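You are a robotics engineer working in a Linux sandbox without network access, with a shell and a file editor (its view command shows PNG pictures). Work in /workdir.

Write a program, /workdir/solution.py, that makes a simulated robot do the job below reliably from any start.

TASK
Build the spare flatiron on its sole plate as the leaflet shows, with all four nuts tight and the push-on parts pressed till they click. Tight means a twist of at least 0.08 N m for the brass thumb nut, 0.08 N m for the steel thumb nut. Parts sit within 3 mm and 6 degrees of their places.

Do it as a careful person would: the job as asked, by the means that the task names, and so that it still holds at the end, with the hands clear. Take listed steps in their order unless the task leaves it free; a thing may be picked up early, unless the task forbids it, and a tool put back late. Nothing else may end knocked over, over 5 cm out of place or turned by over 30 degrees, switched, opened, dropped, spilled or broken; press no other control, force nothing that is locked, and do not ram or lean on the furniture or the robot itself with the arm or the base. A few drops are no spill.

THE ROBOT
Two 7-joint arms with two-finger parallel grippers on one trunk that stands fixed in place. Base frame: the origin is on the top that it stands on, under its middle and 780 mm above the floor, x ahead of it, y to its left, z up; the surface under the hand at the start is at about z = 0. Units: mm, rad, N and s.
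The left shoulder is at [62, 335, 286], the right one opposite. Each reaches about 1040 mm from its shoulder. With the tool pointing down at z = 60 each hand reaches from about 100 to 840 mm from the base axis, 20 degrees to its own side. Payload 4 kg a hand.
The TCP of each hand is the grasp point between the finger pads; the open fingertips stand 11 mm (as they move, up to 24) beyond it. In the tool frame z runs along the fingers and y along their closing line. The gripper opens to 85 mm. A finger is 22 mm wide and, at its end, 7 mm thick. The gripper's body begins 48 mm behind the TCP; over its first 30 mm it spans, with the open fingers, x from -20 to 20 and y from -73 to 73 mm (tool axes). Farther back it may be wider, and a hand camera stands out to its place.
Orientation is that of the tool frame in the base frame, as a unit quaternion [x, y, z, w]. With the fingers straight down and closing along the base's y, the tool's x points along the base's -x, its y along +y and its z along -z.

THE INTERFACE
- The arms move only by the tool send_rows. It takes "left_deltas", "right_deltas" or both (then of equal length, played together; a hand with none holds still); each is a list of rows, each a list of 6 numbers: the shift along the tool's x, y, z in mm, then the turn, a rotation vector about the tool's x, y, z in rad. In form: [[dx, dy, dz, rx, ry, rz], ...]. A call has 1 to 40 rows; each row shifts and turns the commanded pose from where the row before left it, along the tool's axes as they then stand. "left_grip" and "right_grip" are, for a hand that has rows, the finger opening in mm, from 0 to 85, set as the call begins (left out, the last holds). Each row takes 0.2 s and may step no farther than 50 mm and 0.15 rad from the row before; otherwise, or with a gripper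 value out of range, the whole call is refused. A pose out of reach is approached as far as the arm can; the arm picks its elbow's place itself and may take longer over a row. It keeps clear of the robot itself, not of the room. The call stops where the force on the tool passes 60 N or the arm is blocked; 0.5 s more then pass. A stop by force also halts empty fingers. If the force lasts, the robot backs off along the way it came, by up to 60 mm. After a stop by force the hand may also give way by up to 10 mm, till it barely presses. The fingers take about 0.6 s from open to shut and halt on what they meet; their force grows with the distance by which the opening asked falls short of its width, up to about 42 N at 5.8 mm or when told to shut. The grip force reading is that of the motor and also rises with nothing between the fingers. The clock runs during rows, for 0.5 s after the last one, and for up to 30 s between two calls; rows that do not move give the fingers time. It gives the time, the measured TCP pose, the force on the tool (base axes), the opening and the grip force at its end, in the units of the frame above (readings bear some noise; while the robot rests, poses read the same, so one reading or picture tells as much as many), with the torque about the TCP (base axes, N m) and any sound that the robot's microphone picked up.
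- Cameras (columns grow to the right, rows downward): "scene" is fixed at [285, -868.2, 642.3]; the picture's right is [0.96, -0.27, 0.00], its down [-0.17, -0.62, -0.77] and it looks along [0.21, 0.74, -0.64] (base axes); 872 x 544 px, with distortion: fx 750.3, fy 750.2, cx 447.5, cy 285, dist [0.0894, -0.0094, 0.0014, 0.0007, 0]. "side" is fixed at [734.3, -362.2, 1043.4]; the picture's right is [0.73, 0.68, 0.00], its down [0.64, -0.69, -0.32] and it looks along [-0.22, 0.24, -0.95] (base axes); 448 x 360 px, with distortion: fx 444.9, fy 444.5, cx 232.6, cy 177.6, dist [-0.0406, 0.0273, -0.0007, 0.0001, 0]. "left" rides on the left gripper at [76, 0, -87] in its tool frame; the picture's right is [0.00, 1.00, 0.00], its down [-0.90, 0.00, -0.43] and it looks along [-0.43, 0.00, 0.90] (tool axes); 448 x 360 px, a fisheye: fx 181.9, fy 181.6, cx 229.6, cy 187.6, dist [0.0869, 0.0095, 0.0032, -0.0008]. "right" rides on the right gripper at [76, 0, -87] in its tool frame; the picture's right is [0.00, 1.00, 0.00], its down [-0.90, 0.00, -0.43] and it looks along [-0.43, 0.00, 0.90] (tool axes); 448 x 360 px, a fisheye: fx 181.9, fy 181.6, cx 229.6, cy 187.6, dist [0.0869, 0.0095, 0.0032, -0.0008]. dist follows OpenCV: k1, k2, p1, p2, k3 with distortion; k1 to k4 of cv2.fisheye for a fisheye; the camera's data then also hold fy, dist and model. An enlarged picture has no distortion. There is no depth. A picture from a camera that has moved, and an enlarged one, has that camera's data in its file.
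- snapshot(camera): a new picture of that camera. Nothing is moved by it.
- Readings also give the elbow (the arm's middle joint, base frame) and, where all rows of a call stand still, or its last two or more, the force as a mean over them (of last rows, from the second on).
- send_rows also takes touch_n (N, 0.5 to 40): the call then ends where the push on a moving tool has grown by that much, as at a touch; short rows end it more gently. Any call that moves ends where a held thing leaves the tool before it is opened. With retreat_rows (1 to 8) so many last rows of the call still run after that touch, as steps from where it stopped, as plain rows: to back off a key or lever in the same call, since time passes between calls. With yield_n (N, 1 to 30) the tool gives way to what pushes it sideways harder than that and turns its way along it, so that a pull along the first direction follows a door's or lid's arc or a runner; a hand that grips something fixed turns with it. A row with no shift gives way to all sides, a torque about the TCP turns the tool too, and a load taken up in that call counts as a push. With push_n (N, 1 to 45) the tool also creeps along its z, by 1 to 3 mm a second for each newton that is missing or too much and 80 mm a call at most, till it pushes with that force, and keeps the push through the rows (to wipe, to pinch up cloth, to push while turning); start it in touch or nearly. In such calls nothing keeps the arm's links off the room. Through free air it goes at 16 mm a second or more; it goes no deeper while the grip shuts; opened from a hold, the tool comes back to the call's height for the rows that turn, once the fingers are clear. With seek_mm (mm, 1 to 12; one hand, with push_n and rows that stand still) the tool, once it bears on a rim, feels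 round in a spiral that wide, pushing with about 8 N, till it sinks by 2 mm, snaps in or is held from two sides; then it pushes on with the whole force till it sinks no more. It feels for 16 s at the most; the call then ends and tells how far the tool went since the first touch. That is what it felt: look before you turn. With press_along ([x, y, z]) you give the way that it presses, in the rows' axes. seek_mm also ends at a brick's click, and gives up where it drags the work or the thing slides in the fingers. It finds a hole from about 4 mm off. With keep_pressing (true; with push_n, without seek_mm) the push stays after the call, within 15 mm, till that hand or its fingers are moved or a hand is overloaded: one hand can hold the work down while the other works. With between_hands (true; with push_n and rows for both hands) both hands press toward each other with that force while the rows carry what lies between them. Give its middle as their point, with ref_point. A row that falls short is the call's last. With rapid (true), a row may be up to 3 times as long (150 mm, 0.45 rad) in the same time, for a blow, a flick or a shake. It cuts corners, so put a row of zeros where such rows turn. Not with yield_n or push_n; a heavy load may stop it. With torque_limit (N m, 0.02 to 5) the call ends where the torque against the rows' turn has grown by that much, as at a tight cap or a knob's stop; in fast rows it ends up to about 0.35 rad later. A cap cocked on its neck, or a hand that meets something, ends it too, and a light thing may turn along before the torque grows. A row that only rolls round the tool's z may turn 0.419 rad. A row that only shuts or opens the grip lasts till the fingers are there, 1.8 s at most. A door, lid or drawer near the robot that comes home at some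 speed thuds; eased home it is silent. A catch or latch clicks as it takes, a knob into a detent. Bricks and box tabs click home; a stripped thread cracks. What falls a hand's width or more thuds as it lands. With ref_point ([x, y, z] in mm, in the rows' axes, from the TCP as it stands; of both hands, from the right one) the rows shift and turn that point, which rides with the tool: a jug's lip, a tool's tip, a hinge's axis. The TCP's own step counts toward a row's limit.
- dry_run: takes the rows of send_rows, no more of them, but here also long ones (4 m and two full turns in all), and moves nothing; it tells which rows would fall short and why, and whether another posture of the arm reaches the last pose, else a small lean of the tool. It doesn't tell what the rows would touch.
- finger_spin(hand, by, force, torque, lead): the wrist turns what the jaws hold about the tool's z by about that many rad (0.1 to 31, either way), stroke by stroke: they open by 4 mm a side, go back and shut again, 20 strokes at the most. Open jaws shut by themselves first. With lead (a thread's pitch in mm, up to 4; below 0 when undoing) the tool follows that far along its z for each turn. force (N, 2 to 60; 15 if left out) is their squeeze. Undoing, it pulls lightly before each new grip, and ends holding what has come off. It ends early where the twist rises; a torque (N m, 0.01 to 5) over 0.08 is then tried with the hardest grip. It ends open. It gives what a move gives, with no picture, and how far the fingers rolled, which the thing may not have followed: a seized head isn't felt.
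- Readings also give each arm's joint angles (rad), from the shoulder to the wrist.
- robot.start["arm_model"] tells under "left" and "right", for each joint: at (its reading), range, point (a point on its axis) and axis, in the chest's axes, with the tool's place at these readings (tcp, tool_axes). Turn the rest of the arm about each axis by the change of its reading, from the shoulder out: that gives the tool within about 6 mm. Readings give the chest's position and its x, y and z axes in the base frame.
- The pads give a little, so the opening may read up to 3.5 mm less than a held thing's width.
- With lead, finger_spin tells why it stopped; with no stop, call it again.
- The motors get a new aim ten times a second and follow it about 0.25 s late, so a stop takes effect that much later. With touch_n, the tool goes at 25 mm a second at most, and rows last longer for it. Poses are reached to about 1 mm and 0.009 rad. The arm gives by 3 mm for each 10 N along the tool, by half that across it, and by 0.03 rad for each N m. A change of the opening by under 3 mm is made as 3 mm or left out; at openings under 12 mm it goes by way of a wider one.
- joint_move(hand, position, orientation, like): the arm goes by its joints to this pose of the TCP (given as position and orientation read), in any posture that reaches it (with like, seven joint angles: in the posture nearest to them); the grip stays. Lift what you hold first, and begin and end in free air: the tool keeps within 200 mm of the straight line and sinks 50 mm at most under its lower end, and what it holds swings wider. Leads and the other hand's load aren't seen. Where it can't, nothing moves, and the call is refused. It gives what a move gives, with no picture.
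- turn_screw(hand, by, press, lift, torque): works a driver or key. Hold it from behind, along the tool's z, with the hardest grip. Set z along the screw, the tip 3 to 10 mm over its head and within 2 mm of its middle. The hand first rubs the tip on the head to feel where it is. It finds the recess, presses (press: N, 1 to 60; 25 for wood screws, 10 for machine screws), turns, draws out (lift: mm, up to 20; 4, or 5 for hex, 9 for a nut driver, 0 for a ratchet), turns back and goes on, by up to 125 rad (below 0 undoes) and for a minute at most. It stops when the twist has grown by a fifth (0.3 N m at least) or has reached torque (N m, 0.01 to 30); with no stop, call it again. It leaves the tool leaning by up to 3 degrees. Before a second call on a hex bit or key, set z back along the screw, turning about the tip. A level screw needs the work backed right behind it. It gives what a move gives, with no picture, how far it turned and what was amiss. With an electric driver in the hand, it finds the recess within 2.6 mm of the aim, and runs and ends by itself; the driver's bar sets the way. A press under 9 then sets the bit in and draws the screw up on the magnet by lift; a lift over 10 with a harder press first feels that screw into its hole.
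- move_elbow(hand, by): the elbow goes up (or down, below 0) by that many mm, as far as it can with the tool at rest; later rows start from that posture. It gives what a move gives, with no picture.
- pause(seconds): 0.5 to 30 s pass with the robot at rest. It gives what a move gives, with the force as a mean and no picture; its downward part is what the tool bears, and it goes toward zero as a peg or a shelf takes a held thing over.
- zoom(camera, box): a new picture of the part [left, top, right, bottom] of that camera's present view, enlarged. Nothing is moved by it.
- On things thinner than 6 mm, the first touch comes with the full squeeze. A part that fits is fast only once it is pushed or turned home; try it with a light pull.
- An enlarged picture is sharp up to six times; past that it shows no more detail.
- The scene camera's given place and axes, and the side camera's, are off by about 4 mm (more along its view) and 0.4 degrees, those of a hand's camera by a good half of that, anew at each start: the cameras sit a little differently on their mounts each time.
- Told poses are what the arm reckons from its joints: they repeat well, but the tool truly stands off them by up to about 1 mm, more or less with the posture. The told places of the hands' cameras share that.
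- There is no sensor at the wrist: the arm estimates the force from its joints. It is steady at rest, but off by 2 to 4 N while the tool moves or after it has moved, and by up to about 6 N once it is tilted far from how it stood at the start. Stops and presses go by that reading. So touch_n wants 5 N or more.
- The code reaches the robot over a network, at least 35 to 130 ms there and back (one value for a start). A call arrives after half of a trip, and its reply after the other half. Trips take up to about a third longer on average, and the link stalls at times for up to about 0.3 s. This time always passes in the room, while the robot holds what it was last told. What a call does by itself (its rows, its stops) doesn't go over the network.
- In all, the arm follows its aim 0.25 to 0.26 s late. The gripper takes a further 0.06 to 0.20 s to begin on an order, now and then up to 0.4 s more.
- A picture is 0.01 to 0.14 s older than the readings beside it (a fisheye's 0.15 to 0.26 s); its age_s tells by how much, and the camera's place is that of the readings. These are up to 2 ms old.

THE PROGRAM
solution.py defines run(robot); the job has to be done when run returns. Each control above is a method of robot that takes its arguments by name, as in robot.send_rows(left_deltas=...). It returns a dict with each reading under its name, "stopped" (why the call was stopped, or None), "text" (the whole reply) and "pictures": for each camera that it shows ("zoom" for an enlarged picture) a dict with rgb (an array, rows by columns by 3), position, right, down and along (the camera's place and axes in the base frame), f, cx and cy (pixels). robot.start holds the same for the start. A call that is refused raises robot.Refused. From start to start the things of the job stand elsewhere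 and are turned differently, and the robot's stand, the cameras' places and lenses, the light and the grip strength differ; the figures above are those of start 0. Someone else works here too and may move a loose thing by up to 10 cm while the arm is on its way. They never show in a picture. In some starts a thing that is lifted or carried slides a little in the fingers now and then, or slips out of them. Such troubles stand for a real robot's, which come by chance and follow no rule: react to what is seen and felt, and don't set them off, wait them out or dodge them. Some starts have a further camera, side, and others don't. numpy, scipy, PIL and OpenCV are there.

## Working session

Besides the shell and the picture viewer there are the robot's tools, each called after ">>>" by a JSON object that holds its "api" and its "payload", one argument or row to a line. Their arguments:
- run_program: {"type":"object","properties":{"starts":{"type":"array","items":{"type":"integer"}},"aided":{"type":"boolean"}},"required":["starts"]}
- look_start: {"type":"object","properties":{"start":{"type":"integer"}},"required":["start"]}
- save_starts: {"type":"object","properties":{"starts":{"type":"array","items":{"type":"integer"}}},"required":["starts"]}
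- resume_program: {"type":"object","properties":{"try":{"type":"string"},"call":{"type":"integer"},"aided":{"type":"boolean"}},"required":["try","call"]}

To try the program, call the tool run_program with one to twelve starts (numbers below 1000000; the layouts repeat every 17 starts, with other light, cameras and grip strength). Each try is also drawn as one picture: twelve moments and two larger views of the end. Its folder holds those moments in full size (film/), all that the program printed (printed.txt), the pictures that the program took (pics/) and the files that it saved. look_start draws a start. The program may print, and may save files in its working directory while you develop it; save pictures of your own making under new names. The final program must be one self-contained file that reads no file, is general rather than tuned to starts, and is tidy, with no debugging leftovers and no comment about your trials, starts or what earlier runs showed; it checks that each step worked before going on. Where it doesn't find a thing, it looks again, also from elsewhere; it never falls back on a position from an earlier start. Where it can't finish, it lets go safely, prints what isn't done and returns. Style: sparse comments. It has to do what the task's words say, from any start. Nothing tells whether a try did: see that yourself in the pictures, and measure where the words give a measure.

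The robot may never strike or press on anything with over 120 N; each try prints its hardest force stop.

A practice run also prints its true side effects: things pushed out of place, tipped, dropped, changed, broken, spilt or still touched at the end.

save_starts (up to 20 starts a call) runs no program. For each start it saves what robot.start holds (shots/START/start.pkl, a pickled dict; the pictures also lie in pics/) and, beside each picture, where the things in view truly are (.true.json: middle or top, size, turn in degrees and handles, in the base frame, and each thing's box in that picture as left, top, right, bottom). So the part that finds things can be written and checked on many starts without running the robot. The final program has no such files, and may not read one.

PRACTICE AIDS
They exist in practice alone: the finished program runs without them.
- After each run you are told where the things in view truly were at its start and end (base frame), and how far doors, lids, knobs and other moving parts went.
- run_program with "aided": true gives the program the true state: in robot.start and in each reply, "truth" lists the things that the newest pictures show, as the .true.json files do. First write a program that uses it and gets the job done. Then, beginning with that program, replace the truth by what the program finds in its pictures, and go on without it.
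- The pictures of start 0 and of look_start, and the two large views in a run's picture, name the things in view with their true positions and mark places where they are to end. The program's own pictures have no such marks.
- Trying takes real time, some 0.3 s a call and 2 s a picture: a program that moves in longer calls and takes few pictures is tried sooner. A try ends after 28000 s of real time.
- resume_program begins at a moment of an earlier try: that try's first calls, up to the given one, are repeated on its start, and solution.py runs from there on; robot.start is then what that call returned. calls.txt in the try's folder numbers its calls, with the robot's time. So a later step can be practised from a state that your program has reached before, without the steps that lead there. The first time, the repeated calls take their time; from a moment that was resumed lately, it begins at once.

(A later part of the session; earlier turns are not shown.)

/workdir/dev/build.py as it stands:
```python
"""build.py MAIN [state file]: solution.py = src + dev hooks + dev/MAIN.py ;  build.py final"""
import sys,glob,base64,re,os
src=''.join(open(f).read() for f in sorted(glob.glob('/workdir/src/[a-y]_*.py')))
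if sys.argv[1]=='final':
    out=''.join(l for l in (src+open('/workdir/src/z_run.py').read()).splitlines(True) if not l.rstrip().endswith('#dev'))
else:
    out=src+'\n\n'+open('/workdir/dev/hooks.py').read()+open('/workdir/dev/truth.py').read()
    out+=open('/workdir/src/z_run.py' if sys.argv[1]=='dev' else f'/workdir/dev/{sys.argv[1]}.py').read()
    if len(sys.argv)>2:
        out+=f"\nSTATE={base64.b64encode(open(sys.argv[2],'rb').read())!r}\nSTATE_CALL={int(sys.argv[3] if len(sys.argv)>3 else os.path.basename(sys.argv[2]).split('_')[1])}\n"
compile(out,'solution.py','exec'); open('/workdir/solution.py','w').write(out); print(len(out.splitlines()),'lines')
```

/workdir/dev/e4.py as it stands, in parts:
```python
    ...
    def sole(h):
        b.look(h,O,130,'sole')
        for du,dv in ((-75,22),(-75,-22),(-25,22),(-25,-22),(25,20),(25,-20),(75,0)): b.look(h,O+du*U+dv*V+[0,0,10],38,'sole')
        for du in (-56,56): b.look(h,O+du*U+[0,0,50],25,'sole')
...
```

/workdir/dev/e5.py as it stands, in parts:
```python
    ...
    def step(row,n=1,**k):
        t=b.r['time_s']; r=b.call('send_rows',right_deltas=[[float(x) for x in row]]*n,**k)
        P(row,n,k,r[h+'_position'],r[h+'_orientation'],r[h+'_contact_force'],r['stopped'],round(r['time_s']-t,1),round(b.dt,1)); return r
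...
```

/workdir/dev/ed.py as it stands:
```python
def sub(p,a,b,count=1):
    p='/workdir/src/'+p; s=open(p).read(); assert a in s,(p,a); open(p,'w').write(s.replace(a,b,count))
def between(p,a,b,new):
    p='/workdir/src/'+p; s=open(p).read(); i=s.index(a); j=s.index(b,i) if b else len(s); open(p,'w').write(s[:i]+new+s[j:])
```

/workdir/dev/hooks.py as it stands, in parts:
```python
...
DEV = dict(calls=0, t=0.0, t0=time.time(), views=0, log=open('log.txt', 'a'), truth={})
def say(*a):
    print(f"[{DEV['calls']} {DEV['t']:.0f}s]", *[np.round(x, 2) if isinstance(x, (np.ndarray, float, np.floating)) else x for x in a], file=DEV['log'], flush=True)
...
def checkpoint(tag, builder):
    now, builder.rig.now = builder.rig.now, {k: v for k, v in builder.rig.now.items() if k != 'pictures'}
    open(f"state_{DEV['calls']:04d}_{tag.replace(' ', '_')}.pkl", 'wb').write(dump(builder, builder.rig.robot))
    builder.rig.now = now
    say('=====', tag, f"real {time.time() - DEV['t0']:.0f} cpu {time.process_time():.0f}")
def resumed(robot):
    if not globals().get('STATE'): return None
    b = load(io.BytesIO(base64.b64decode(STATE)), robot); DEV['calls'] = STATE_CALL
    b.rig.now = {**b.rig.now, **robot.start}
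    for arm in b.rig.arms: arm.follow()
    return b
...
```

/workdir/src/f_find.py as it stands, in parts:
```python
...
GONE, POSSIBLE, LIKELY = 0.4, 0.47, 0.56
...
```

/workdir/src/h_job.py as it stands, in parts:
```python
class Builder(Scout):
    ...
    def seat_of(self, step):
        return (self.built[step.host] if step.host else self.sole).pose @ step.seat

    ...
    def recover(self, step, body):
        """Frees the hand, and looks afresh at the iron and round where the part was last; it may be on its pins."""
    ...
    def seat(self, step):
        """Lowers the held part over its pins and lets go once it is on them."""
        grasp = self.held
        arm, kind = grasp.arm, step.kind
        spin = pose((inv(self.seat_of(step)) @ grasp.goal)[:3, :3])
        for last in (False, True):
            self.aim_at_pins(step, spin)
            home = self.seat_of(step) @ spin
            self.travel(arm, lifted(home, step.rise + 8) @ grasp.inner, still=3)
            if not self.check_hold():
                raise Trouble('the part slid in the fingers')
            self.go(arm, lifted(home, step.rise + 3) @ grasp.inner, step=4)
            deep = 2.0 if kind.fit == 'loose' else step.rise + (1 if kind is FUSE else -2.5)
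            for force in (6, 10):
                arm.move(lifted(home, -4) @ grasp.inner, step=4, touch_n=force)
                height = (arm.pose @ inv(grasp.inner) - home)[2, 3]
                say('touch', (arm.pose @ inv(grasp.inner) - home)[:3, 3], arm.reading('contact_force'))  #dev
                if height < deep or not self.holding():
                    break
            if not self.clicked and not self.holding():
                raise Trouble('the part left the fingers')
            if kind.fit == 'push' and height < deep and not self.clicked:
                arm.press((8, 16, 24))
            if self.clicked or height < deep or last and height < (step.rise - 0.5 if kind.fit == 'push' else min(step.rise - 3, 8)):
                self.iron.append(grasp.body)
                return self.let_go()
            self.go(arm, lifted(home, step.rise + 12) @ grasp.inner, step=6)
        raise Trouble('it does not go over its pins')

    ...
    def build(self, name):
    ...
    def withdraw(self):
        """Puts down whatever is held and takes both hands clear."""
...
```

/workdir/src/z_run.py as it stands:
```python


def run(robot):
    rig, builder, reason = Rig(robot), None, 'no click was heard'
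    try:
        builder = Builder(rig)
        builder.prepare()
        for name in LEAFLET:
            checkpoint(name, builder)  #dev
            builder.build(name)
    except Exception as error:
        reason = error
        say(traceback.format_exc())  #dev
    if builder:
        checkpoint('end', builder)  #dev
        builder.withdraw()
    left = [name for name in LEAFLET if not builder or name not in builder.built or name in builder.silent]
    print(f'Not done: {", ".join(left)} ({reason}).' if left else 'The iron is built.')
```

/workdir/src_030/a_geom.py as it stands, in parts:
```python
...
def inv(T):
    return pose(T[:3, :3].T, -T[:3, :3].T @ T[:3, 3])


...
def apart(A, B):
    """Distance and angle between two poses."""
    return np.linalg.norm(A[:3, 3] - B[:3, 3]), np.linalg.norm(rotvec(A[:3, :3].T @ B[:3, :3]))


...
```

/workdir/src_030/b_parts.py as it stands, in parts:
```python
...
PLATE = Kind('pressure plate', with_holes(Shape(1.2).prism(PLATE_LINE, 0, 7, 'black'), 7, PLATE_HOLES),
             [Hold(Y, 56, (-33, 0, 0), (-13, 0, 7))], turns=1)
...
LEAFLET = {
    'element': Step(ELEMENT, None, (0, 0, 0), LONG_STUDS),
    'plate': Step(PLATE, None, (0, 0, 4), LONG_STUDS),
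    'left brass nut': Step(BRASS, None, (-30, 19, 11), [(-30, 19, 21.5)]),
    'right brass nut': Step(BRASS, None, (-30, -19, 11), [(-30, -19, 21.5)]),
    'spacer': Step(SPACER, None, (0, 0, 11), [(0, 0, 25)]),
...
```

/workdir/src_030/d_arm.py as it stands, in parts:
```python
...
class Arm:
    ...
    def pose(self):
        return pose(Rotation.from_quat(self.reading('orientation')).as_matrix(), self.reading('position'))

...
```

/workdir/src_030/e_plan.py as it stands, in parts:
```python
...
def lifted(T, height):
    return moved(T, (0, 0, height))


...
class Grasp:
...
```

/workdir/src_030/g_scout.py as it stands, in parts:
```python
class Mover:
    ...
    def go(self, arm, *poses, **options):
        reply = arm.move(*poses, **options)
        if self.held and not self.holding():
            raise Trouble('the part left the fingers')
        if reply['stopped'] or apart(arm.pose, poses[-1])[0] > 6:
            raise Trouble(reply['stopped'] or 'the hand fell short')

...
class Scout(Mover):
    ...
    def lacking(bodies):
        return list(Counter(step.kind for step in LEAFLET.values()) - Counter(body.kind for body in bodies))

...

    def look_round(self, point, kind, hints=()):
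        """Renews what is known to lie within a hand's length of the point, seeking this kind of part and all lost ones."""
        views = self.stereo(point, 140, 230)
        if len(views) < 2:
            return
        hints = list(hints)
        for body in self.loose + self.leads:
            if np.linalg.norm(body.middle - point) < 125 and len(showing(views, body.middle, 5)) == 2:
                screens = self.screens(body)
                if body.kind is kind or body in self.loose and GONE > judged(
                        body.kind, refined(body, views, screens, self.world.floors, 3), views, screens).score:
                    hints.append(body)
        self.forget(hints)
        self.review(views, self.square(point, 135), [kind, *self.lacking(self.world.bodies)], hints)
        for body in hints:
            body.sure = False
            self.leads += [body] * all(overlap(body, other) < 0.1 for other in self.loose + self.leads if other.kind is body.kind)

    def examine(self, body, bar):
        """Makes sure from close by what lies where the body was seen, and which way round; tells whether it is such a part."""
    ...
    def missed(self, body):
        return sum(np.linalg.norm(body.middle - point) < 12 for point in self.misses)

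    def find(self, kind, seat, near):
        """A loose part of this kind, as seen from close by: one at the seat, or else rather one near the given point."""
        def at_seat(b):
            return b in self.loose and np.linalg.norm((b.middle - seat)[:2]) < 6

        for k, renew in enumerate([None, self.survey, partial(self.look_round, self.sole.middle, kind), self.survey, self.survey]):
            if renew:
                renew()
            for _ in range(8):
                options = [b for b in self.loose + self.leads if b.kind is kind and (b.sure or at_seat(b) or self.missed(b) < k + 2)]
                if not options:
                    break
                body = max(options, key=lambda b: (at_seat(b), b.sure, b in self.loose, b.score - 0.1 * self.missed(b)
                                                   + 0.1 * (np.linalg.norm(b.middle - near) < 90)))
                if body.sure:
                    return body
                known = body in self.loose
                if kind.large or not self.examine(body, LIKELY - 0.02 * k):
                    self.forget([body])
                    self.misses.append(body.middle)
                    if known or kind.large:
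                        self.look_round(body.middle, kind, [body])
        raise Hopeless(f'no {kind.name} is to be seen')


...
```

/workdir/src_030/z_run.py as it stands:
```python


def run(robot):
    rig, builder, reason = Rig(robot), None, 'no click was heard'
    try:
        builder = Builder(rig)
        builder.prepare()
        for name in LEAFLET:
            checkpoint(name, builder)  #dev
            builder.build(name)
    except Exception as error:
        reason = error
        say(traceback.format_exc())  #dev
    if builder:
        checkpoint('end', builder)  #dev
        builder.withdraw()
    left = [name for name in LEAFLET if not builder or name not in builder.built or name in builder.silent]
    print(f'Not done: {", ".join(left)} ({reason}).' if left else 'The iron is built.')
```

```bash
cd /workdir; python3 - <<'EOF'
exec(open('dev/ed.py').read())
sub('h_job.py',"""        spin = pose((inv(self.seat_of(step)) @ grasp.goal)[:3, :3])
        for last""","""        spin = pose((inv(self.seat_of(step)) @ grasp.goal)[:3, :3])
        if kind.large and np.hypot(*(grasp.body.pose - grasp.goal)[:2, 3]) < 6 and apart(grasp.body.pose, grasp.goal)[1] < 0.3:
            self.go(arm, lifted(grasp.goal, step.rise + 8) @ grasp.inner, step=3)  # Cocked on its pins, it must rise and level at once.
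        for last""")
sub('g_scout.py',"def look_round(self, point, kind, hints=()):","def look_round(self, point, kind, hints=(), bar=LIKELY):")
sub('g_scout.py',"[kind, *self.lacking(self.world.bodies)], hints)","[kind, *self.lacking(self.world.bodies)], hints, bar=bar)")
sub('g_scout.py',"""                known = body in self.loose
                if kind.large or not self.examine(body, LIKELY - 0.02 * k):""","""                known, bar = body in self.loose, LIKELY - 0.02 * k
                if kind.large or not self.examine(body, bar):""")
sub('g_scout.py',"self.look_round(body.middle, kind, [body])","self.look_round(body.middle, kind, [body], bar)")
EOF
cat dev/x8.py; cat dev/x7.py; ls runs/030_start2; sed -n 195,204p runs/030_start2/calls.txt; sed -n '/^class Rig/,$p' src/d_arm.py
```

```text
def run(robot):
    B = resumed(robot)
    arm = B.active = B.rig.arms[1]
    T = pose(turn(Z, rad(45.03)), (501.94, -49.51, 8.46))
    B.displace([B.world.board, B.jig, B.world.behind, B.sole], T @ inv(B.world.board.pose))
    B.gains, B.surveys = np.array([0.92, 0.9, 0.94]) / 255, 1
    body = Body(ELEMENT, lifted(B.sole.pose, 6)); B.world.bodies += [body]
    B.held = Grasp(body, ELEMENT.holds[0], arm.pose, 0); B.held.arm = arm
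    try:
        B.recover(body)
        for name in ('element', 'plate'):
            checkpoint(name, B)
            B.build(name)
    except (Exception, Late) as e:
        say('FAILED', traceback.format_exc()); print('FAILED', repr(e)[:80])
    DEV['limit'] = 1e9
    B.withdraw()
    print(len(B.built), 'built', B.silent)
def run(robot):
    B = resumed(robot)
    def tip_over(a):
        body = B.built['spindle']; way = turn(Z, heading(B.sole.pose[:3, 0]) + a) @ X
        arm, T = B.over(body, 0, -5, [heading(way) + np.pi / 2, heading(way) - np.pi / 2])
        start = moved(T, -14 * way)
        B.take_over(arm); B.travel(arm, lifted(start, 40), grip=0, still=3)
        B.go(arm, start, step=6); arm.move(moved(T, -4.5 * way), step=1, still=2); say('tipped', arm.reading('contact_force'))
        B.go(arm, lifted(start, 10), step=4); B.go(arm, lifted(start, 40), step=10)
    try:
        for name in list(LEAFLET):
            if name in B.built: continue
            checkpoint(name, B)
            if name == 'cover':
                for a in (0, 0.5, -0.5):
                    B.straighten(B.built['spindle']); tip_over(a)
            B.build(name)
            if name == 'deck': break
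    except (Exception, Late) as e:
        say('FAILED', name, traceback.format_exc()); print('FAILED', name, repr(e)[:80])
    DEV['limit'] = 1e9
    B.withdraw()
    print(len(B.built), 'built', B.silent)
calls.txt
film.png
log.txt
printed.txt
solution.py
state_0018_element.pkl
state_0174_plate.pkl
trace.txt
views.pkl
195 297.8 s zoom
196 298.5 s dry_run
197 300.5 s send_rows
198 301.8 s send_rows
199 304.0 s send_rows
200 304.0 s zoom
201 304.1 s zoom
202 305.1 s send_rows
203 306.7 s send_rows
204 308.4 s send_rows
class Rig:
    """The robot's calls and its latest readings."""

    def __init__(self, robot):
        self.robot, self.now, self.clicks = robot, robot.start, 0
        self.arms = [Arm(self, side) for side in ('right', 'left')]

    def call(self, name, **args):
        reply = getattr(self.robot, name)(**args)
        trace(name, args, reply)  #dev
        if 'left_position' in reply:
            self.now = reply
        self.clicks += sum(str(reply.get('heard')).count(word) for word in ('snap', 'click'))
        return reply


class Arm:
    def __init__(self, rig, side):
        self.rig, self.side = rig, side
        start, model = rig.now, rig.now['arm_model'][side]
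        joints = np.array(model['point'])
        self.chest = np.array(start['chest axes']).T
        self.shoulder = start['chest position'] + self.chest @ [*joints[0, :2], joints[1, 2]]
        links = np.diff([*joints[1::2], model['tcp']], axis=0)
        self.upper, self.fore, self.hand = np.linalg.norm(links, axis=1)
        self.senses = np.ones(7)
        self.senses[::2] = np.sign(np.sum(np.array(model['axis'])[::2] * [Z, *links], 1))
        self.limits = np.array(model['range'])
        self.aim, self.mount, self.lens = self.pose, MOUNT, start['pictures'][side]

    def reading(self, name):
        return np.array(self.rig.now[f'{self.side}_{name}'])

    @property
    def pose(self):
        return pose(Rotation.from_quat(self.reading('orientation')).as_matrix(), self.reading('position'))

    @property
    def width(self):
        return float(self.reading('width'))

    def solve(self, poses, swivels=SWIVELS):
        """For each pose, swivel and wrist bend: joint angles, their room to the limits, and the elbow and wrist."""
        R = (self.chest.T @ poses[:, :3, :3])[:, None]
        wrist = ((poses[:, :3, 3] - self.shoulder) @ self.chest)[:, None] - self.hand * R[..., 2]
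        d = np.linalg.norm(wrist, axis=-1, keepdims=True)
        line = wrist / d
        across = unit(np.cross(Z, line))
        along = np.minimum((self.upper ** 2 - self.fore ** 2 + d * d) / (2 * d), self.upper - 0.01)
        s = np.asarray(swivels)[..., None]
        elbow = along * line + np.sqrt(self.upper ** 2 - along ** 2) * (np.cos(s) * np.cross(line, across) + np.sin(s) * across)
        u, f = unit(elbow), unit(wrist - elbow)
        n = unit(np.cross(u, f))
        upper, fore = (np.stack([np.cross(n, v), n, v], -1) for v in (u, f))
        a1, a2, a3 = zyz(upper, np.where(upper[..., 2, 0] < 0, 1, -1))
        a4 = np.arccos(np.clip(np.sum(u * f, -1), -1, 1))
        rest = np.swapaxes(fore, -1, -2) @ R @ turn(Z, np.pi)
        q = np.concatenate([np.stack([a1, a2, a3, a4, a5, a6, a7], -1) * self.senses
                            for a5, a6, a7 in (zyz(rest, 1), zyz(rest, -1))], 1)
        room = np.minimum(q - self.limits[:, 0], self.limits[:, 1] - q).min(-1)
        room = np.minimum(room, np.tile(a4, 2) - 0.2)
        room = np.where(d[..., 0] < self.upper + self.fore, room, -1)
        elbow, wrist = (np.tile(np.broadcast_to(v, u.shape), (1, 2, 1)) @ self.chest.T + self.shoulder for v in (elbow, wrist))
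        return q, room, elbow, wrist

    def rows(self, poses, step):
        rows, A = [], self.aim
        for B in poses:
            w, d = rotvec(A[:3, :3].T @ B[:3, :3]), B[:3, 3] - A[:3, 3]
            n = max(1, int(np.ceil(max(np.linalg.norm(d) / step, np.linalg.norm(w) / 0.145) - 1e-6)))
            rows += [[*map(float, d @ A[:3, :3] @ turn(w * i / n) / n), *map(float, w / n)] for i in range(n)]
            A = B
        return rows

    def can_follow(self, poses):
        """Whether the arm, as it stands, can go along these poses."""
        rows, A = [], self.aim
        for B in thinned(np.array(poses), 14):
            rows.append([*map(float, (B[:3, 3] - A[:3, 3]) @ A[:3, :3]), *map(float, rotvec(A[:3, :3].T @ B[:3, :3]))])
            A = B
        return 'short' not in self.rig.call('dry_run', **{f'{self.side}_deltas': rows})['text']

    def move(self, *poses, grip=None, step=45.0, still=0, loaded=False, **options):
        rows = self.rows(poses, step) + [[0.0] * 6] * still
        if grip is not None:
            options[f'{self.side}_grip'] = float(np.clip(grip, 0, 85))
        pieces = int(np.ceil(len(rows) / 40))
        for k in range(pieces):
            piece = rows[k * len(rows) // pieces:(k + 1) * len(rows) // pieces]
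            reply = self.rig.call('send_rows', **{f'{self.side}_deltas': piece}, **options)
            if reply['stopped']:
                break
        self.aim = poses[-1] if poses else self.aim
        if reply['stopped'] or not loaded:
            self.follow(reply['stopped'] or 'push_n' in options)
        return reply

    def follow(self, lost=False):
        """Keep the reckoning of the commanded pose in step with the readings."""
        now = self.pose
        distance, twist = apart(self.aim, now)
        share = 1 if lost or distance > 2 or twist > 0.03 else 0.3
        self.aim = moved(self.aim, share * (now - self.aim)[:3, 3], share * rotvec(now[:3, :3] @ self.aim[:3, :3].T))

    def grip(self, width):
        return self.move(grip=width, still=1)

    def press(self, forces):
        """Pushes down with each force in turn till something clicks, steering against the arm's outward bending."""
        rest, zero, tips = self.aim, self.reading('contact_force'), (0, 0, tip(self.width))
        spot, load, give, clicks = carry(self.pose, tips), np.zeros(3), 0.33, self.rig.clicks
        slant = -0.24 * unit((rest[:3, 3] - self.shoulder) * [1, 1, 0]) - Z
        for force in forces:
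            depth = np.clip((force - load[2]) * give, 0, 8)
            steer = (0.15 * load + 0.8 * (spot - carry(self.pose, tips))) * [1, 1, 0]
            reply = self.move(moved(self.aim, depth * slant + steer), step=1.5, still=2, loaded=True)
            load = self.reading('contact_force') - zero
            say('  press', force, load, (self.aim - rest)[:3, 3], (self.pose - rest)[:3, 3], self.width, 'tips', carry(self.pose, tips) - spot)  #dev
            if self.rig.clicks > clicks or reply['stopped'] or self.pose[2, 3] < rest[2, 3] - 12:
                break
            if load[2] > 8:
                give = np.clip((self.aim - self.pose)[2, 3] / -load[2], 0.15, 0.55)
        self.move(pose(rest[:3, :3], np.r_[rest[:2, 3], self.pose[2, 3]]), step=4, still=1)

    def roll(self, start, by, rate, grip):
        """From the start pose, turns the hand about its own axis once the fingers have moved; gives how far."""
        n = int(np.ceil(abs(by) / rate))
        rows = [[0.0] * 6] + self.rows([start], 5) + [[0.0] * 5 + [float(by / n)]] * n
        reply = self.rig.call('send_rows', **{f'{self.side}_deltas': rows, f'{self.side}_grip': float(grip)})
        self.aim = start @ pose(turn(Z, by))
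        self.follow(reply['stopped'])
        if reply['stopped']:
            raise Trouble(reply['stopped'])
        return by + wrap(rotvec(start[:3, :3].T @ self.pose[:3, :3])[2] - by)

    def raise_elbow(self, height):
        sag = height - self.reading('elbow')[2]
        if sag > 30:
            self.rig.call('move_elbow', hand=self.side, by=float(sag))
            self.follow()

    def swing_to(self, T, like):
        """Goes by the joints, in a posture like the given one or else in any; tells whether it got there."""
        place = dict(position=T[:3, 3].tolist(), orientation=Rotation.from_matrix(T[:3, :3]).as_quat().tolist())
        for posture in (dict(like=like.tolist()), {}):
            try:
                self.rig.call('joint_move', hand=self.side, **place, **posture)
            except self.rig.robot.Refused as error:
                say('REFUSED', self.side, self.reading('position'), self.reading('joint angles'), T[:3, 3], posture and like, error)  #dev
                continue
            self.aim = T
            self.follow()
            return apart(T, self.pose)[0] < 10
        return False

    def look(self, point, radius):
        """An enlarged picture of what lies round the point, or None if it is out of view."""
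        lens = View(self.lens, self.pose @ self.mount)
        middle, half = lens.project(point), max(radius / lens.grain(point), 16)
        if not lens.inside(middle, 8) or angle(point - lens.eye, lens.camera[:3, 2]) > 1.05:
            return None
        box = np.clip(np.r_[middle - half, middle + half], 0, np.tile(lens.rgb.shape[1::-1], 2))
        picture = self.rig.call('zoom', camera=self.side, box=[int(round(b)) for b in box])['pictures']['zoom']
        tool = pose(Rotation.from_matrix((told_camera(picture) @ inv(MOUNT))[:3, :3]).as_matrix(), self.reading('position'))
        view = View(picture, tool @ self.mount, [(finger_screen(round(self.width)), tool, 0.6)])
        view.tool, view.subject = tool, point
        view.width, view.side = self.width, self.side  #dev
        return view

    def calibrate(self):
        """Finds where the camera sits on the hand, from pictures of the fingers."""
        shots = []
        for width in (85, 55, 25):
            self.move(grip=width, still=5)
            for side in (1, -1):
                view = self.look(carry(self.pose, [0, side * (width / 2 + 3), tip(width) - 12]), 24)
                view.screens = []
                shots.append((view, pads(width)))
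        guesses = product(np.linspace(-7.5, 7.5, 7), (-5, 0, 5), [0])
        score, self.mount = max((fit_mount(shots, MOUNT[:3, :3] @ guess) for guess in guesses), key=lambda f: f[0])
        say('calibration', self.side, (self.mount - MOUNT)[:3, 3], score)  #dev
        return score > 0.5
```

```bash
cd /workdir; cat > dev/x8.py <<'EOF'
def run(robot):
    B = resumed(robot)
    arm = B.active = min(B.rig.arms, key=lambda a: np.linalg.norm(a.pose[:3, 3] - B.sole.middle))
    body = [b for b in B.world.bodies if b.kind is PLATE][0]; body.pose = lifted(B.sole.pose, 67)
    B.held = Grasp(body, PLATE.holds[0], arm.pose, 0); B.held.arm = arm
    DEV['limit'] = 1000
    try:
        B.recover(LEAFLET['plate'], body)
        for name in ('plate', 'spacer'):
            checkpoint(name, B)
            B.build(name)
    except (Exception, Late) as e:
        say('FAILED', traceback.format_exc()); print('FAILED', repr(e)[:80])
    DEV['limit'] = 1e9
    B.withdraw()
    print(len(B.built), 'built', B.silent)
EOF
python3 dev/build.py x8 runs/030_start2/state_0174_plate.pkl 202
```

```text
2583 lines
```

>>> {"api": "resume_program", "payload": {
  "try": "030_start2",
  "call": 202,
  "aided": true
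}}

```text
start 2: the program ran to its end; ended at 469 s after 108 calls; force stops 0; side effects: none; picture: runs/031_start2/film.png
truly, at the start (base frame, mm): beige heating element middle [209.0, -116.0, 18.0], turned 45.0 degrees; black pressure plate middle [269.0, -176.0, 20.0], turned 45.0 degrees; white ceramic spacer middle [407.0, -202.0, 13.0], turned -34.0 degrees; blue thermostat middle [444.0, -114.0, 18.0], turned -177.0 degrees; brown terminal block middle [170.0, -220.0, 19.0], turned -168.0 degrees; shiny iron cover middle [582.0, 236.0, 29.0], turned 45.0 degrees; red iron deck middle [641.0, 161.0, 21.0], turned 45.0 degrees; brass thumb nut middle [344.0, -332.0, 14.0], turned 139.0 degrees; brass thumb nut middle [513.0, -213.0, 7.0], turned 57.0 degrees; yellow spindle middle [333.0, -179.0, 15.0], turned -131.0 degrees; green thermal fuse middle [478.0, -48.0, 16.0], turned 106.0 degrees; steel thumb nut middle [285.0, -268.0, 15.0], turned 113.0 degrees; steel thumb nut middle [454.0, -271.0, 8.0], turned 51.0 degrees; black temperature knob middle [479.0, -161.0, 15.0], turned -60.0 degrees; red iron handle middle [740.0, 100.0, 22.0], turned -151.0 degrees; small pilot bulb middle [582.0, 65.0, 15.0], turned -145.0 degrees
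truly, at the end (base frame, mm): beige heating element middle [442.0, 10.0, 18.0], turned 44.0 degrees; black pressure plate middle [443.0, 10.0, 24.0], turned 44.0 degrees; white ceramic spacer middle [443.0, 10.0, 31.0], turned 173.0 degrees; blue thermostat middle [444.0, -114.0, 18.0], turned -177.0 degrees; brown terminal block middle [170.0, -220.0, 19.0], turned -168.0 degrees; shiny iron cover middle [582.0, 236.0, 29.0], turned 45.0 degrees; red iron deck middle [641.0, 161.0, 21.0], turned 45.0 degrees; brass thumb nut middle [344.0, -332.0, 14.0], turned 139.0 degrees; brass thumb nut middle [513.0, -213.0, 7.0], turned 57.0 degrees; yellow spindle middle [333.0, -179.0, 15.0], turned -131.0 degrees; green thermal fuse middle [478.0, -48.0, 16.0], turned 106.0 degrees; steel thumb nut middle [285.0, -268.0, 15.0], turned 113.0 degrees; steel thumb nut middle [454.0, -271.0, 8.0], turned 51.0 degrees; black temperature knob middle [479.0, -161.0, 15.0], turned -60.0 degrees; red iron handle middle [740.0, 100.0, 22.0], turned -151.0 degrees; small pilot bulb middle [582.0, 65.0, 15.0], turned -145.0 degrees
3 built []
```

```bash
cd /workdir; grep -v "views #" runs/031_start2/log.txt | cut -c1-220 | head -24
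```

```text
[211 317s] realign heating element [0.38, 0.28] 0.52 0.01
[220 329s] review 2  pressure_plate:83/t9 | leads cpu 10
[220 329s] ===== plate real 336 cpu 10
[230 344s] measure pressure plate [ 0.36 -0.98 -0.2 ] [-0.67  0.65  0.01] [np.float64(0.87)] 8.17
[230 344s] plan True right w 56 tool [ 0.14  0.04 -0.99] tips 1.0 merit 6.28 lean 0.01 goal [ 0.71  0.71 -0.   -0.   -0.   -1.  ]
[235 351s] grip 56.1 36.7 [-1.9 -0.2  1.4] [ 0.1   0.66 -0.1 ]
[236 354s] sight [array([-64.,  64., -45.]), array([-64., -64., -45.])] [1. 1.] 42.24 18
[244 359s] pins [ 0.27 -1.77 -0.2 ] [-0.    0.   -0.45] 0.78 4
[248 362s]   held [-0.61  0.03 -0.56] [-0.27 -0.34  0.07] 0.85 56.1
[248 362s]   held [-0.73  0.03 -0.72] [-0.25  0.02  0.07] 0.87 56.1
[250 368s] touch [ 0.39 -0.17  0.16] [-1.5  0.4 -1.3]
[260 373s] inspect [0.42 0.12 0.07] [-0.34  0.28 -0.07] 0.83
[260 373s] ===== spacer real 399 cpu 14
[272 401s] close 2  spacer:78/t0 | leads brass:58 bulb:57 cpu 26
[281 434s] measure spacer [-0.04  0.15  0.12] [-0. -0. -0.] [np.float64(0.83)] 0.0
[281 434s] plan True right w 14 tool [ 0. -0. -1.] tips 1.5 merit 3.76 lean 0.01 goal [ 0.97  0.25 -0.   -0.   -0.   -1.  ]
[286 440s] grip 13.7 36.8 [-1.2  0.6  2.3] [0.7  0.32 0.35]
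[286 440s] sight [array([-0., 37., -0.]), array([-37., -37.,  -0.])] [1. 1.] 33.0 16
[293 449s] pins [ 0.25 -0.06  1.08] [ 0.  0. -0.] 0.68 2
[296 451s]   held [-0.58  0.02 -0.12] [ 0.   -0.75  0.  ] 0.69 13.2
[296 451s]   held [-0.35  0.07 -0.84] [ 0.01 -3.53  0.  ] 0.78 13.2
[298 454s] touch [-0.41  0.23 -1.66] [-3.  -0.1  5.9]
[306 460s] inspect [ 0.59 -0.03  0.21] [ 0.01  1.17 -0.02] 0.87
```

```bash
cd /workdir; for k in 5 6 11; do grep -v "truly\|nut truth\|views #" runs/030_start$k/log.txt | awk '/SLIP (block descent|front steel nut hover|knob descent)/,/RESULT/' | cut -c1-170 | head -48; echo; done
```

```text
[477 713s] SLIP block descent [ 0.06 -0.13  7.38]
[480 717s] touch [ 0.04 -0.05  7.38] [-2.2  0.9 -1.2]
[481 718s] touch [0.3  0.15 7.46] [-4.1  0.6  0.1]
[482 719s] sight [array([  0.,  -0., -20.]), array([-55.,  55.,   0.])] [1. 1.] 29.11 18
[488 722s] pins [-0.09  0.14  0.05] [-0.    0.    0.03] 0.84 2
[491 725s]   held [-0.19 -0.   -0.05] [ 0.01  0.11 -0.02] 0.1 42.5
[491 725s]   held [1.2  0.01 1.29] [  0.06 -13.42  -0.06] 0.4 42.5
[491 725s] TROUBLE block the part slid in the fingers
[496 733s]   held [-0.14 -0.05  0.02] [ 0.11 -0.03 -0.19] 0.3 42.5
[496 733s]   held [-1.17 -0.15  6.2 ] [ 0.39 14.41 -0.49] 0.82 42.5
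[498 736s] put down [-0.11  0.18 -0.05] [-2.9 -0.1  0.7]
[509 748s] realign pressure plate [0.89, 0.79] 0.92 0.0
[518 760s] review 2  terminal_block:79/t0 | leads block:50 cpu 228
[527 781s] close 2  | leads cpu 253
[658 1025s] survey [502.21 -48.75   8.31] 45.07 0.67 0.6 [1.01 1.   1.01]
[658 1025s] review 30  deck:82/t0 handle:76/t91 cover:71/t0 brass_nut:79/t0 brass_nut:79/t0 knob:74/t180 steel_nut:74/t0 lamp_cap:75/t90 terminal_block:68/t0 steel_nut:70
[667 1066s] close 2  terminal_block:81/t0 | leads cpu 343
[678 1091s] measure terminal block [ 0.17  0.48 -1.28] [-0.   -0.   -0.07] [np.float64(0.76)] 0.0
[678 1091s] plan True right w 42 tool [ 0. -0. -1.] tips 2.5 merit 7.13 lean 0.0 goal [ 0.71  0.71 -0.   -0.   -0.   -1.  ]
[683 1096s] grip 42.0 47.1 [-1.5 -0.3 -0.9] [ 0.18 -0.47  0.47]
[683 1096s] sight [array([  0.,  -0., -20.]), array([-55.,  55.,   0.])] [1. 1.] 29.16 18
[690 1105s] pins [-0.06 -0.21 -0.11] [-0.  0.  0.] 0.85 2
[693 1107s]   held [-0.07  0.02  0.  ] [ 0.08  0.4  -0.13] 0.77 42.0
[693 1107s]   held [-0.1   0.02  0.04] [ 0.09  0.5  -0.13] 0.77 42.0
[695 1110s] touch [-0.22 -0.11 -0.63] [-1.   0.5  0.4]
[703 1115s] inspect [0.11 0.66 0.09] [ 1.53 -1.34  0.28] 0.72
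[703 1115s] RESULT block ok 578

[926 1408s] SLIP front steel nut hover [-0.35  0.16 19.27]
[929 1412s]   held [0. 0. 0.] [0. 0. 0.] 0.0 0.0
[929 1412s]   held [0. 0. 0.] [0. 0. 0.] 0.0 0.0
[929 1412s] TROUBLE front steel nut the part slid in the fingers
[941 1428s] realign deck [0.85, 0.75] 0.49 0.0
[950 1438s] review 2  | leads steel:50 cpu 388
[959 1452s] close 2  steel_nut:74/t0 | leads brass:53 steel:50 bulb:48 cpu 396
[959 1452s]   end steel nut 0.92 0.0
[959 1452s]   end steel nut 0.89 0.0
[968 1472s] measure steel nut [-0.24 -0.27 -0.47] [ 0. -0.  0.] [np.float64(0.74)] 0.0
[968 1472s] plan True right w 17.0 tool [ 0.  0. -1.] tips 2.0 merit 5.74 lean 0.0 goal [ 0.71  0.71  0.    0.    0.   -1.  ]
[973 1479s] grip 16.8 48.8 [ 2.3  1.4 -2.4] [ 0.38 -0.47 -0.21]
[973 1479s] sight [array([  0., -39.,  -0.]), array([-39.,  39.,  -0.])] [1. 1.] 33.54 18
[979 1484s] pins [3.34 3.56 0.15] [ 0. -0.  0.] 0.27 2
[979 1484s] TROUBLE front steel nut its pins are not where they were
[984 1494s]   held [-0.07 -0.   -0.17] [-0.02  0.05  0.  ] 0.88 16.8
[984 1494s]   held [ 0.24 -0.01 -0.59] [-0.02  0.21  0.  ] 0.88 16.8
[986 1498s] put down [ 0.82 -0.08 -0.13] [ 3.1  1.2 -1. ]
[997 1509s] realign deck [0.83, 0.73] 0.76 0.0
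[1006 1519s] review 2  steel_nut:72/t0 steel_nut:66/t2 steel_nut:59/t83!FAR160 | leads steel:49 cpu 410
[1015 1531s] close 2  steel_nut:72/t0 | leads bulb:50 cpu 421
[1015 1531s]   end steel nut 0.89 0.0
[1015 1531s]   end steel nut 0.95 0.01
[1015 1531s] strokes right -245.71 2.79
[1021 1548s] inspect [-0.16 -0.35  4.96] [ 0.   -0.   -0.03] 0.77
[1074 1692s] inspect [ 0.46 -0.59  0.18] [0.   0.   0.03] 0.77
[1074 1692s] nut 0.18 False
[1103 1743s] inspect [ 0.44 -0.66  0.14] [ 0.   -0.   -0.04] 0.77
[1103 1743s] nut 0.14 True
[1103 1743s] RESULT front steel nut ok 371

[793 1365s] SLIP knob descent [-0.13 -0.27  5.01]
[796 1370s] touch [0.7  0.52 5.33] [ 0.8 -1.7  0.7]
[797 1371s] touch [0.53 0.38 5.23] [ 1.  -0.9  1.6]
[798 1372s] sight [array([-0., 51., -0.]), array([  0., -51.,  -0.])] [1. 1.] 38.3 18
[804 1377s] pins [ 0.3   0.14 -0.51] [-0. -0. -0.] 0.84 2
[807 1379s]   held [ 0.19 -0.14  0.12] [ 0.02 -0.76  0.01] 0.38 35.7
[807 1379s]   held [ 0.36 -0.01  4.  ] [-0.03  0.61  0.  ] 0.84 35.7
[807 1379s] TROUBLE knob the part slid in the fingers
[812 1387s]   held [-0.02  0.05 -0.07] [-0.01 -0.16  0.  ] 0.84 35.7
[812 1387s]   held [ 0.02  0.05 -0.12] [-0.01 -0.13  0.  ] 0.84 35.7
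[814 1390s] put down [-0.1   0.12  0.98] [ 1.7 -0.9  0.9]
[825 1402s] realign deck [0.87, 0.77] 2.08 0.01
[834 1413s] review 2  knob:81/t0 | leads cpu 229
[846 1432s] close 2  knob:82/t0 | leads cpu 236
[846 1432s]   end knob 0.89 0.1
[846 1432s]   end knob 0.95 0.11
[852 1443s] measure knob [-0.4   0.1   0.43] [-0.  0.  0.] [np.float64(0.86)] 0.0
[852 1443s] plan True right w 36 tool [-0. -0. -1.] tips 1.0 merit 5.97 lean 0.01 goal [-0.28 -0.96 -0.    0.    0.   -1.  ]
[857 1449s] grip 35.7 36.9 [ 1.6 -1.8  0.2] [-0.29 -0.13  0.1 ]
[857 1449s] sight [array([-0., 51., -0.]), array([  0., -51.,  -0.])] [1. 1.] 38.04 18
[864 1457s] pins [ 0.02  0.19 -0.01] [-0. -0.  0.] 0.82 2
[867 1459s]   held [-0.   -0.02 -0.05] [-0.08 -0.13 -0.  ] 0.82 35.7
[867 1459s]   held [ 0.02 -0.02 -0.08] [-0.08 -0.11 -0.  ] 0.82 35.7
[869 1462s] touch [0.27 0.31 1.17] [ 2.  -1.9  0.9]
[870 1464s]   press 8 [-0.1 -0.7  4.7] [-0.51 -0.37 -2.64] [ 0.   0.2 -0.1] 35.7 tips [ 0.04  0.23 -0.1 ]
[871 1466s]   press 16 [-0.2 -0.3  9.9] [-1.28 -1.19 -6.37] [ 0.3  0.1 -0.3] 35.7 tips [ 0.38  0.22 -0.3 ]
[872 1468s]   press 24 [-0.7 -0.5 22. ] [ -3.12  -2.51 -14.12] [ 0.2 -0.1 -0.5] 35.7 tips [ 0.43  0.13 -0.5 ]
[881 1475s] inspect [0.57 0.85 1.3 ] [ 0.61 -0.06  0.13] 0.83
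[885 1481s] top [ 1.04  0.24 -0.2 ] False 0.0
[886 1483s]   press 12 [0.9 1.7 4.8] [-0.77 -0.56 -3.96] [-1.  -0.7 -0.2] 0.0 tips [-0.89 -0.61 -0.2 ]
[887 1485s]   press 22 [ 0.5  0.8 13.3] [-1.03 -0.62 -9.64] [-0.1 -0.2 -0.7] 0.0 tips [ 0.08 -0.12 -0.7 ]
[888 1487s]   press 32 [ 0.   0.2 24.5] [ -2.57  -1.53 -17.64] [-0.3 -0.2 -1.1] 0.0 tips [ 0.03 -0.   -1.1 ]
[889 1489s]    reply send_rows {'right_deltas': '8 rows'} |  | heard: snap
[889 1489s]   press 40 [-2.4 -2.1 36.7] [ -4.15  -2.63 -25.64] [-0.2 -0.6 -1.9] 0.0 tips [ 0.17 -0.38 -1.9 ]
[897 1496s] inspect [0.41 0.78 0.1 ] [0.41 0.09 0.13] 0.84
[897 1496s] RESULT knob ok 236
```

```bash
cd /workdir; python3 - <<'EOF'
exec(open('dev/ed.py').read())
sub('g_scout.py',"""            return b in self.loose and np.linalg.norm((b.middle - seat)[:2]) < 6""",
"""            return np.linalg.norm((b.middle - seat)[:2]) < 6 and (b in self.loose or kind.fit == 'screw' and not self.missed(b))""")
EOF
python3 dev/build.py final; (nohup bash dev/simall.sh > /tmp/simall.txt 2>&1 &) ; python3 -m pyflakes solution.py 2>&1 | head; grep -n "DEV\|#dev\|say(\|show(\|traceback" solution.py | head; awk 'length>130' solution.py | wc -l; awk 'length>140' solution.py | wc -l; cat src/a_geom.py
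```

```text
2431 lines
python3.13: No module named pyflakes
10
1
"""Builds the flatiron on its sole plate, in the leaflet's order. Units: mm, rad, N."""
from collections import Counter
from functools import cached_property, lru_cache, partial
from itertools import product

import cv2
import numpy as np
from scipy.spatial import ConvexHull
from scipy.spatial.transform import Rotation

X, Y, Z = np.eye(3)
rad = np.radians


def unit(v):
    v = np.asarray(v, float)
    return v / np.maximum(np.linalg.norm(v, axis=-1, keepdims=True), 1e-12)


def turn(axis, angle=1.0):
    return cv2.Rodrigues(np.asarray(axis, float) * angle)[0]


def rotvec(R):
    return Rotation.from_matrix(R).as_rotvec()


def angle(a, b):
    return np.arccos(np.clip(np.dot(unit(a), unit(b)), -1, 1))


def pose(R=None, p=(0, 0, 0)):
    T = np.eye(4)
    T[:3, 3] = p
    if R is not None:
        T[:3, :3] = R
    return T


def shift(x, y, z):
    return pose(None, (x, y, z))


def inv(T):
    return pose(T[:3, :3].T, -T[:3, :3].T @ T[:3, 3])


def carry(T, points):
    return np.asarray(points, float) @ T[:3, :3].T + T[:3, 3]


def moved(T, d=(0, 0, 0), w=(0, 0, 0)):
    """T shifted by d and turned by w about its own origin, both in base axes."""
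    return pose(turn(w) @ T[:3, :3], T[:3, 3] + d)


def swing(a, b):
    """The smallest rotation that takes direction a to direction b."""
    axis = np.cross(unit(a), unit(b))
    if np.linalg.norm(axis) < 1e-9:
        axis = np.cross(a, X if abs(unit(a)[0]) < 0.9 else Y)
    return turn(unit(axis), angle(a, b))


def downward(yaw):
    c, s = np.cos(yaw), np.sin(yaw)
    return np.array([[c, s, 0], [s, -c, 0], [0, 0, -1.0]])


def heading(v):
    return np.arctan2(v[1], v[0])


def wrap(a):
    return (a + np.pi) % (2 * np.pi) - np.pi


def apart(A, B):
    """Distance and angle between two poses."""
    return np.linalg.norm(A[:3, 3] - B[:3, 3]), np.linalg.norm(rotvec(A[:3, :3].T @ B[:3, :3]))


def carry_all(poses, points):
    return np.einsum('nij,mj->nmi', poses[:, :3, :3], points) + poses[:, None, :3, 3]


def thinned(items, most):
    return items[np.linspace(0, len(items) - 1, min(most, len(items))).round().astype(int)]


def well_spread(points, count):
    """Indices of so many of the points, far from one another."""
    chosen, gaps = [0], np.inf
    while len(chosen) < count:
        gaps = np.minimum(gaps, np.linalg.norm(points - points[chosen[-1]], axis=1))
        chosen.append(gaps.argmax())
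    return chosen


def circle(r, n=32):
    a = np.arange(n) * 2 * np.pi / n
    return r * np.c_[np.cos(a), np.sin(a)]


def oblong(hx, hy, r, n=3):
    points = []
    for k, (sx, sy) in enumerate(((1, 1), (-1, 1), (-1, -1), (1, -1))):
        a = (k + np.linspace(0, 1, n + 1)) * np.pi / 2
        points.append(np.c_[sx * (hx - r) + r * np.cos(a), sy * (hy - r) + r * np.sin(a)])
    return np.vstack(points)


def mirrored(half):
    half = np.array(half, float)
    return np.vstack([half[::-1], half * [1, -1]])


def ring(outline, z):
    return np.c_[outline, np.full(len(outline), float(z))]


class Shape:
    """A body made of convex lofts: its edges, hulls and skin points (a mirror's have no colour)."""

    def __init__(self, step=1.0):
        self.step = step
        self.edges = np.zeros((0, 14))
        self.skin = np.zeros((0, 6))
        self.colours = np.zeros(0, 'U8')
        self.corners = np.zeros((0, 3))
        self.hulls, self.ends = [], []

    def _edge(self, a, b, n1, n2, crease):
        rows = []
        for a, b, n1, n2, crease in zip(a, b, n1, n2, crease):
            length = np.linalg.norm(b - a)
            k = max(1, int(round(length / self.step)))
            rest = np.r_[unit(b - a), n1, n2, crease, length / k]
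            rows.append(np.c_[a + np.outer((np.arange(k) + 0.5) / k, b - a), np.tile(rest, (k, 1))])
        self.edges = np.vstack([self.edges] + rows)

    def _paint(self, points, normals, colour):
        self.skin = np.vstack([self.skin, np.c_[points, np.broadcast_to(normals, points.shape)]])
        self.colours = np.r_[self.colours, [colour] * len(points)]

    def loft(self, rings, colour='', at=np.eye(4), lines=(), sharp=50):
        r = carry(at, np.array(rings))
        hull = np.unique(ConvexHull(r.reshape(-1, 3)).equations.round(4), axis=0)
        bare = (self.skin[:, :3] @ hull[:, :3].T + hull[:, 3]).max(1) > 0.02
        self.skin, self.colours = self.skin[bare], self.colours[bare]
        after = np.roll(r, -1, 1)
        sides = unit(np.cross(after[1:] - r[:-1], r[1:] - after[:-1]))
        up = np.broadcast_to(at[:3, 2], r[:1].shape)
        faces = np.concatenate([-up, sides, up])
        limit = np.cos(rad(sharp))
        for k in range(len(r)):
            crease = (np.sum(faces[k] * faces[k + 1], 1) < limit) | (k in lines)
            self._edge(r[k], after[k], faces[k], faces[k + 1], crease)
        for k, n in enumerate(sides):
            before = np.roll(n, 1, 0)
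            self._edge(r[k], r[k + 1], before, n, np.sum(before * n, 1) < limit)
            height = np.linalg.norm(r[k + 1] - r[k], axis=1).mean()
            for j in range(len(n)):
                width = np.linalg.norm(after[k, j] - r[k, j])
                for s in self._spread(width):
                    t = self._spread(height)[:, None]
                    low, high = (r[i, j] + s * (after[i, j] - r[i, j]) for i in (k, k + 1))
                    self._paint(low + t * (high - low), n[j], colour)
        for k, normal in ((0, -at[:3, 2]), (-1, at[:3, 2])):
            middle = r[k].mean(0)
            rim = np.vstack([a + np.outer(self._spread(np.linalg.norm(b - a)), b - a)
                             for a, b in zip(r[k], after[k])])
            for s in (0.35, 0.6, 0.85):
                self._paint(middle + s * (rim - middle), normal, colour)
        self.corners = np.vstack([self.corners, r.reshape(-1, 3)])
        self.ends.append(len(self.corners))
        self.hulls.append(hull)
        return self

    def _spread(self, length):
        k = max(1, int(round(length / (2.5 * self.step))))
        return (np.arange(k) + 0.5) / k

    def lathe(self, profile, colour='', at=np.eye(4), lines=(), n=32):
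        return self.loft([ring(circle(r, n), z) for r, z in profile], colour, at, lines)

    def prism(self, outline, z0, z1, colour='', at=np.eye(4)):
        return self.loft([ring(outline, z0), ring(outline, z1)], colour, at)

    def mark(self, outline, z, x=0.0, y=0.0, side=1):
        """A line on a level face, such as the rim of a hole."""
        a = ring(np.asarray(outline) + [x, y], z)
        n = np.tile(Z * side, (len(a), 1))
        self._edge(a, np.roll(a, -1, 0), n, n, np.ones(len(a)))
        return self

    def blocks(self, points, eye, margin=-0.25):
        """Which points this body hides from the eye (all in its own frame)."""
        hidden = np.zeros(len(points), bool)
        for hull in self.hulls:
            near = points @ hull[:, :3].T + hull[:, 3] - margin
            far = hull[:, :3] @ eye + hull[:, 3] - margin
            with np.errstate(divide='ignore', invalid='ignore'):
                t = near / (near - far)
            enter = np.where(near > 0, np.where(far < 0, t, 2), 0).max(1)
            leave = np.where((near <= 0) & (far > 0), t, 1).min(1)
            hidden |= enter < leave
        return hidden

    def distance(self, points):
        return np.min([(points @ hull[:, :3].T + hull[:, 3]).max(1) for hull in self.hulls], 0)

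    def pieces(self, T):
        return np.split(carry(T, self.corners), self.ends[:-1])

    @property
    def bounds(self):
        return self.corners.min(0), self.corners.max(0)

    def contour(self, eye, most=10 ** 4):
        """Indices of the edges that show from the eye."""
        e = self.edges
        ray = eye - e[:, :3]
        front1, front2 = np.sum(ray * e[:, 6:9], 1) > 0, np.sum(ray * e[:, 9:12], 1) > 0
        k = thinned(np.flatnonzero((front1 != front2) | (front1 & (e[:, 12] > 0))), most)
        return k[~self.blocks(e[k, :3], eye)]
```

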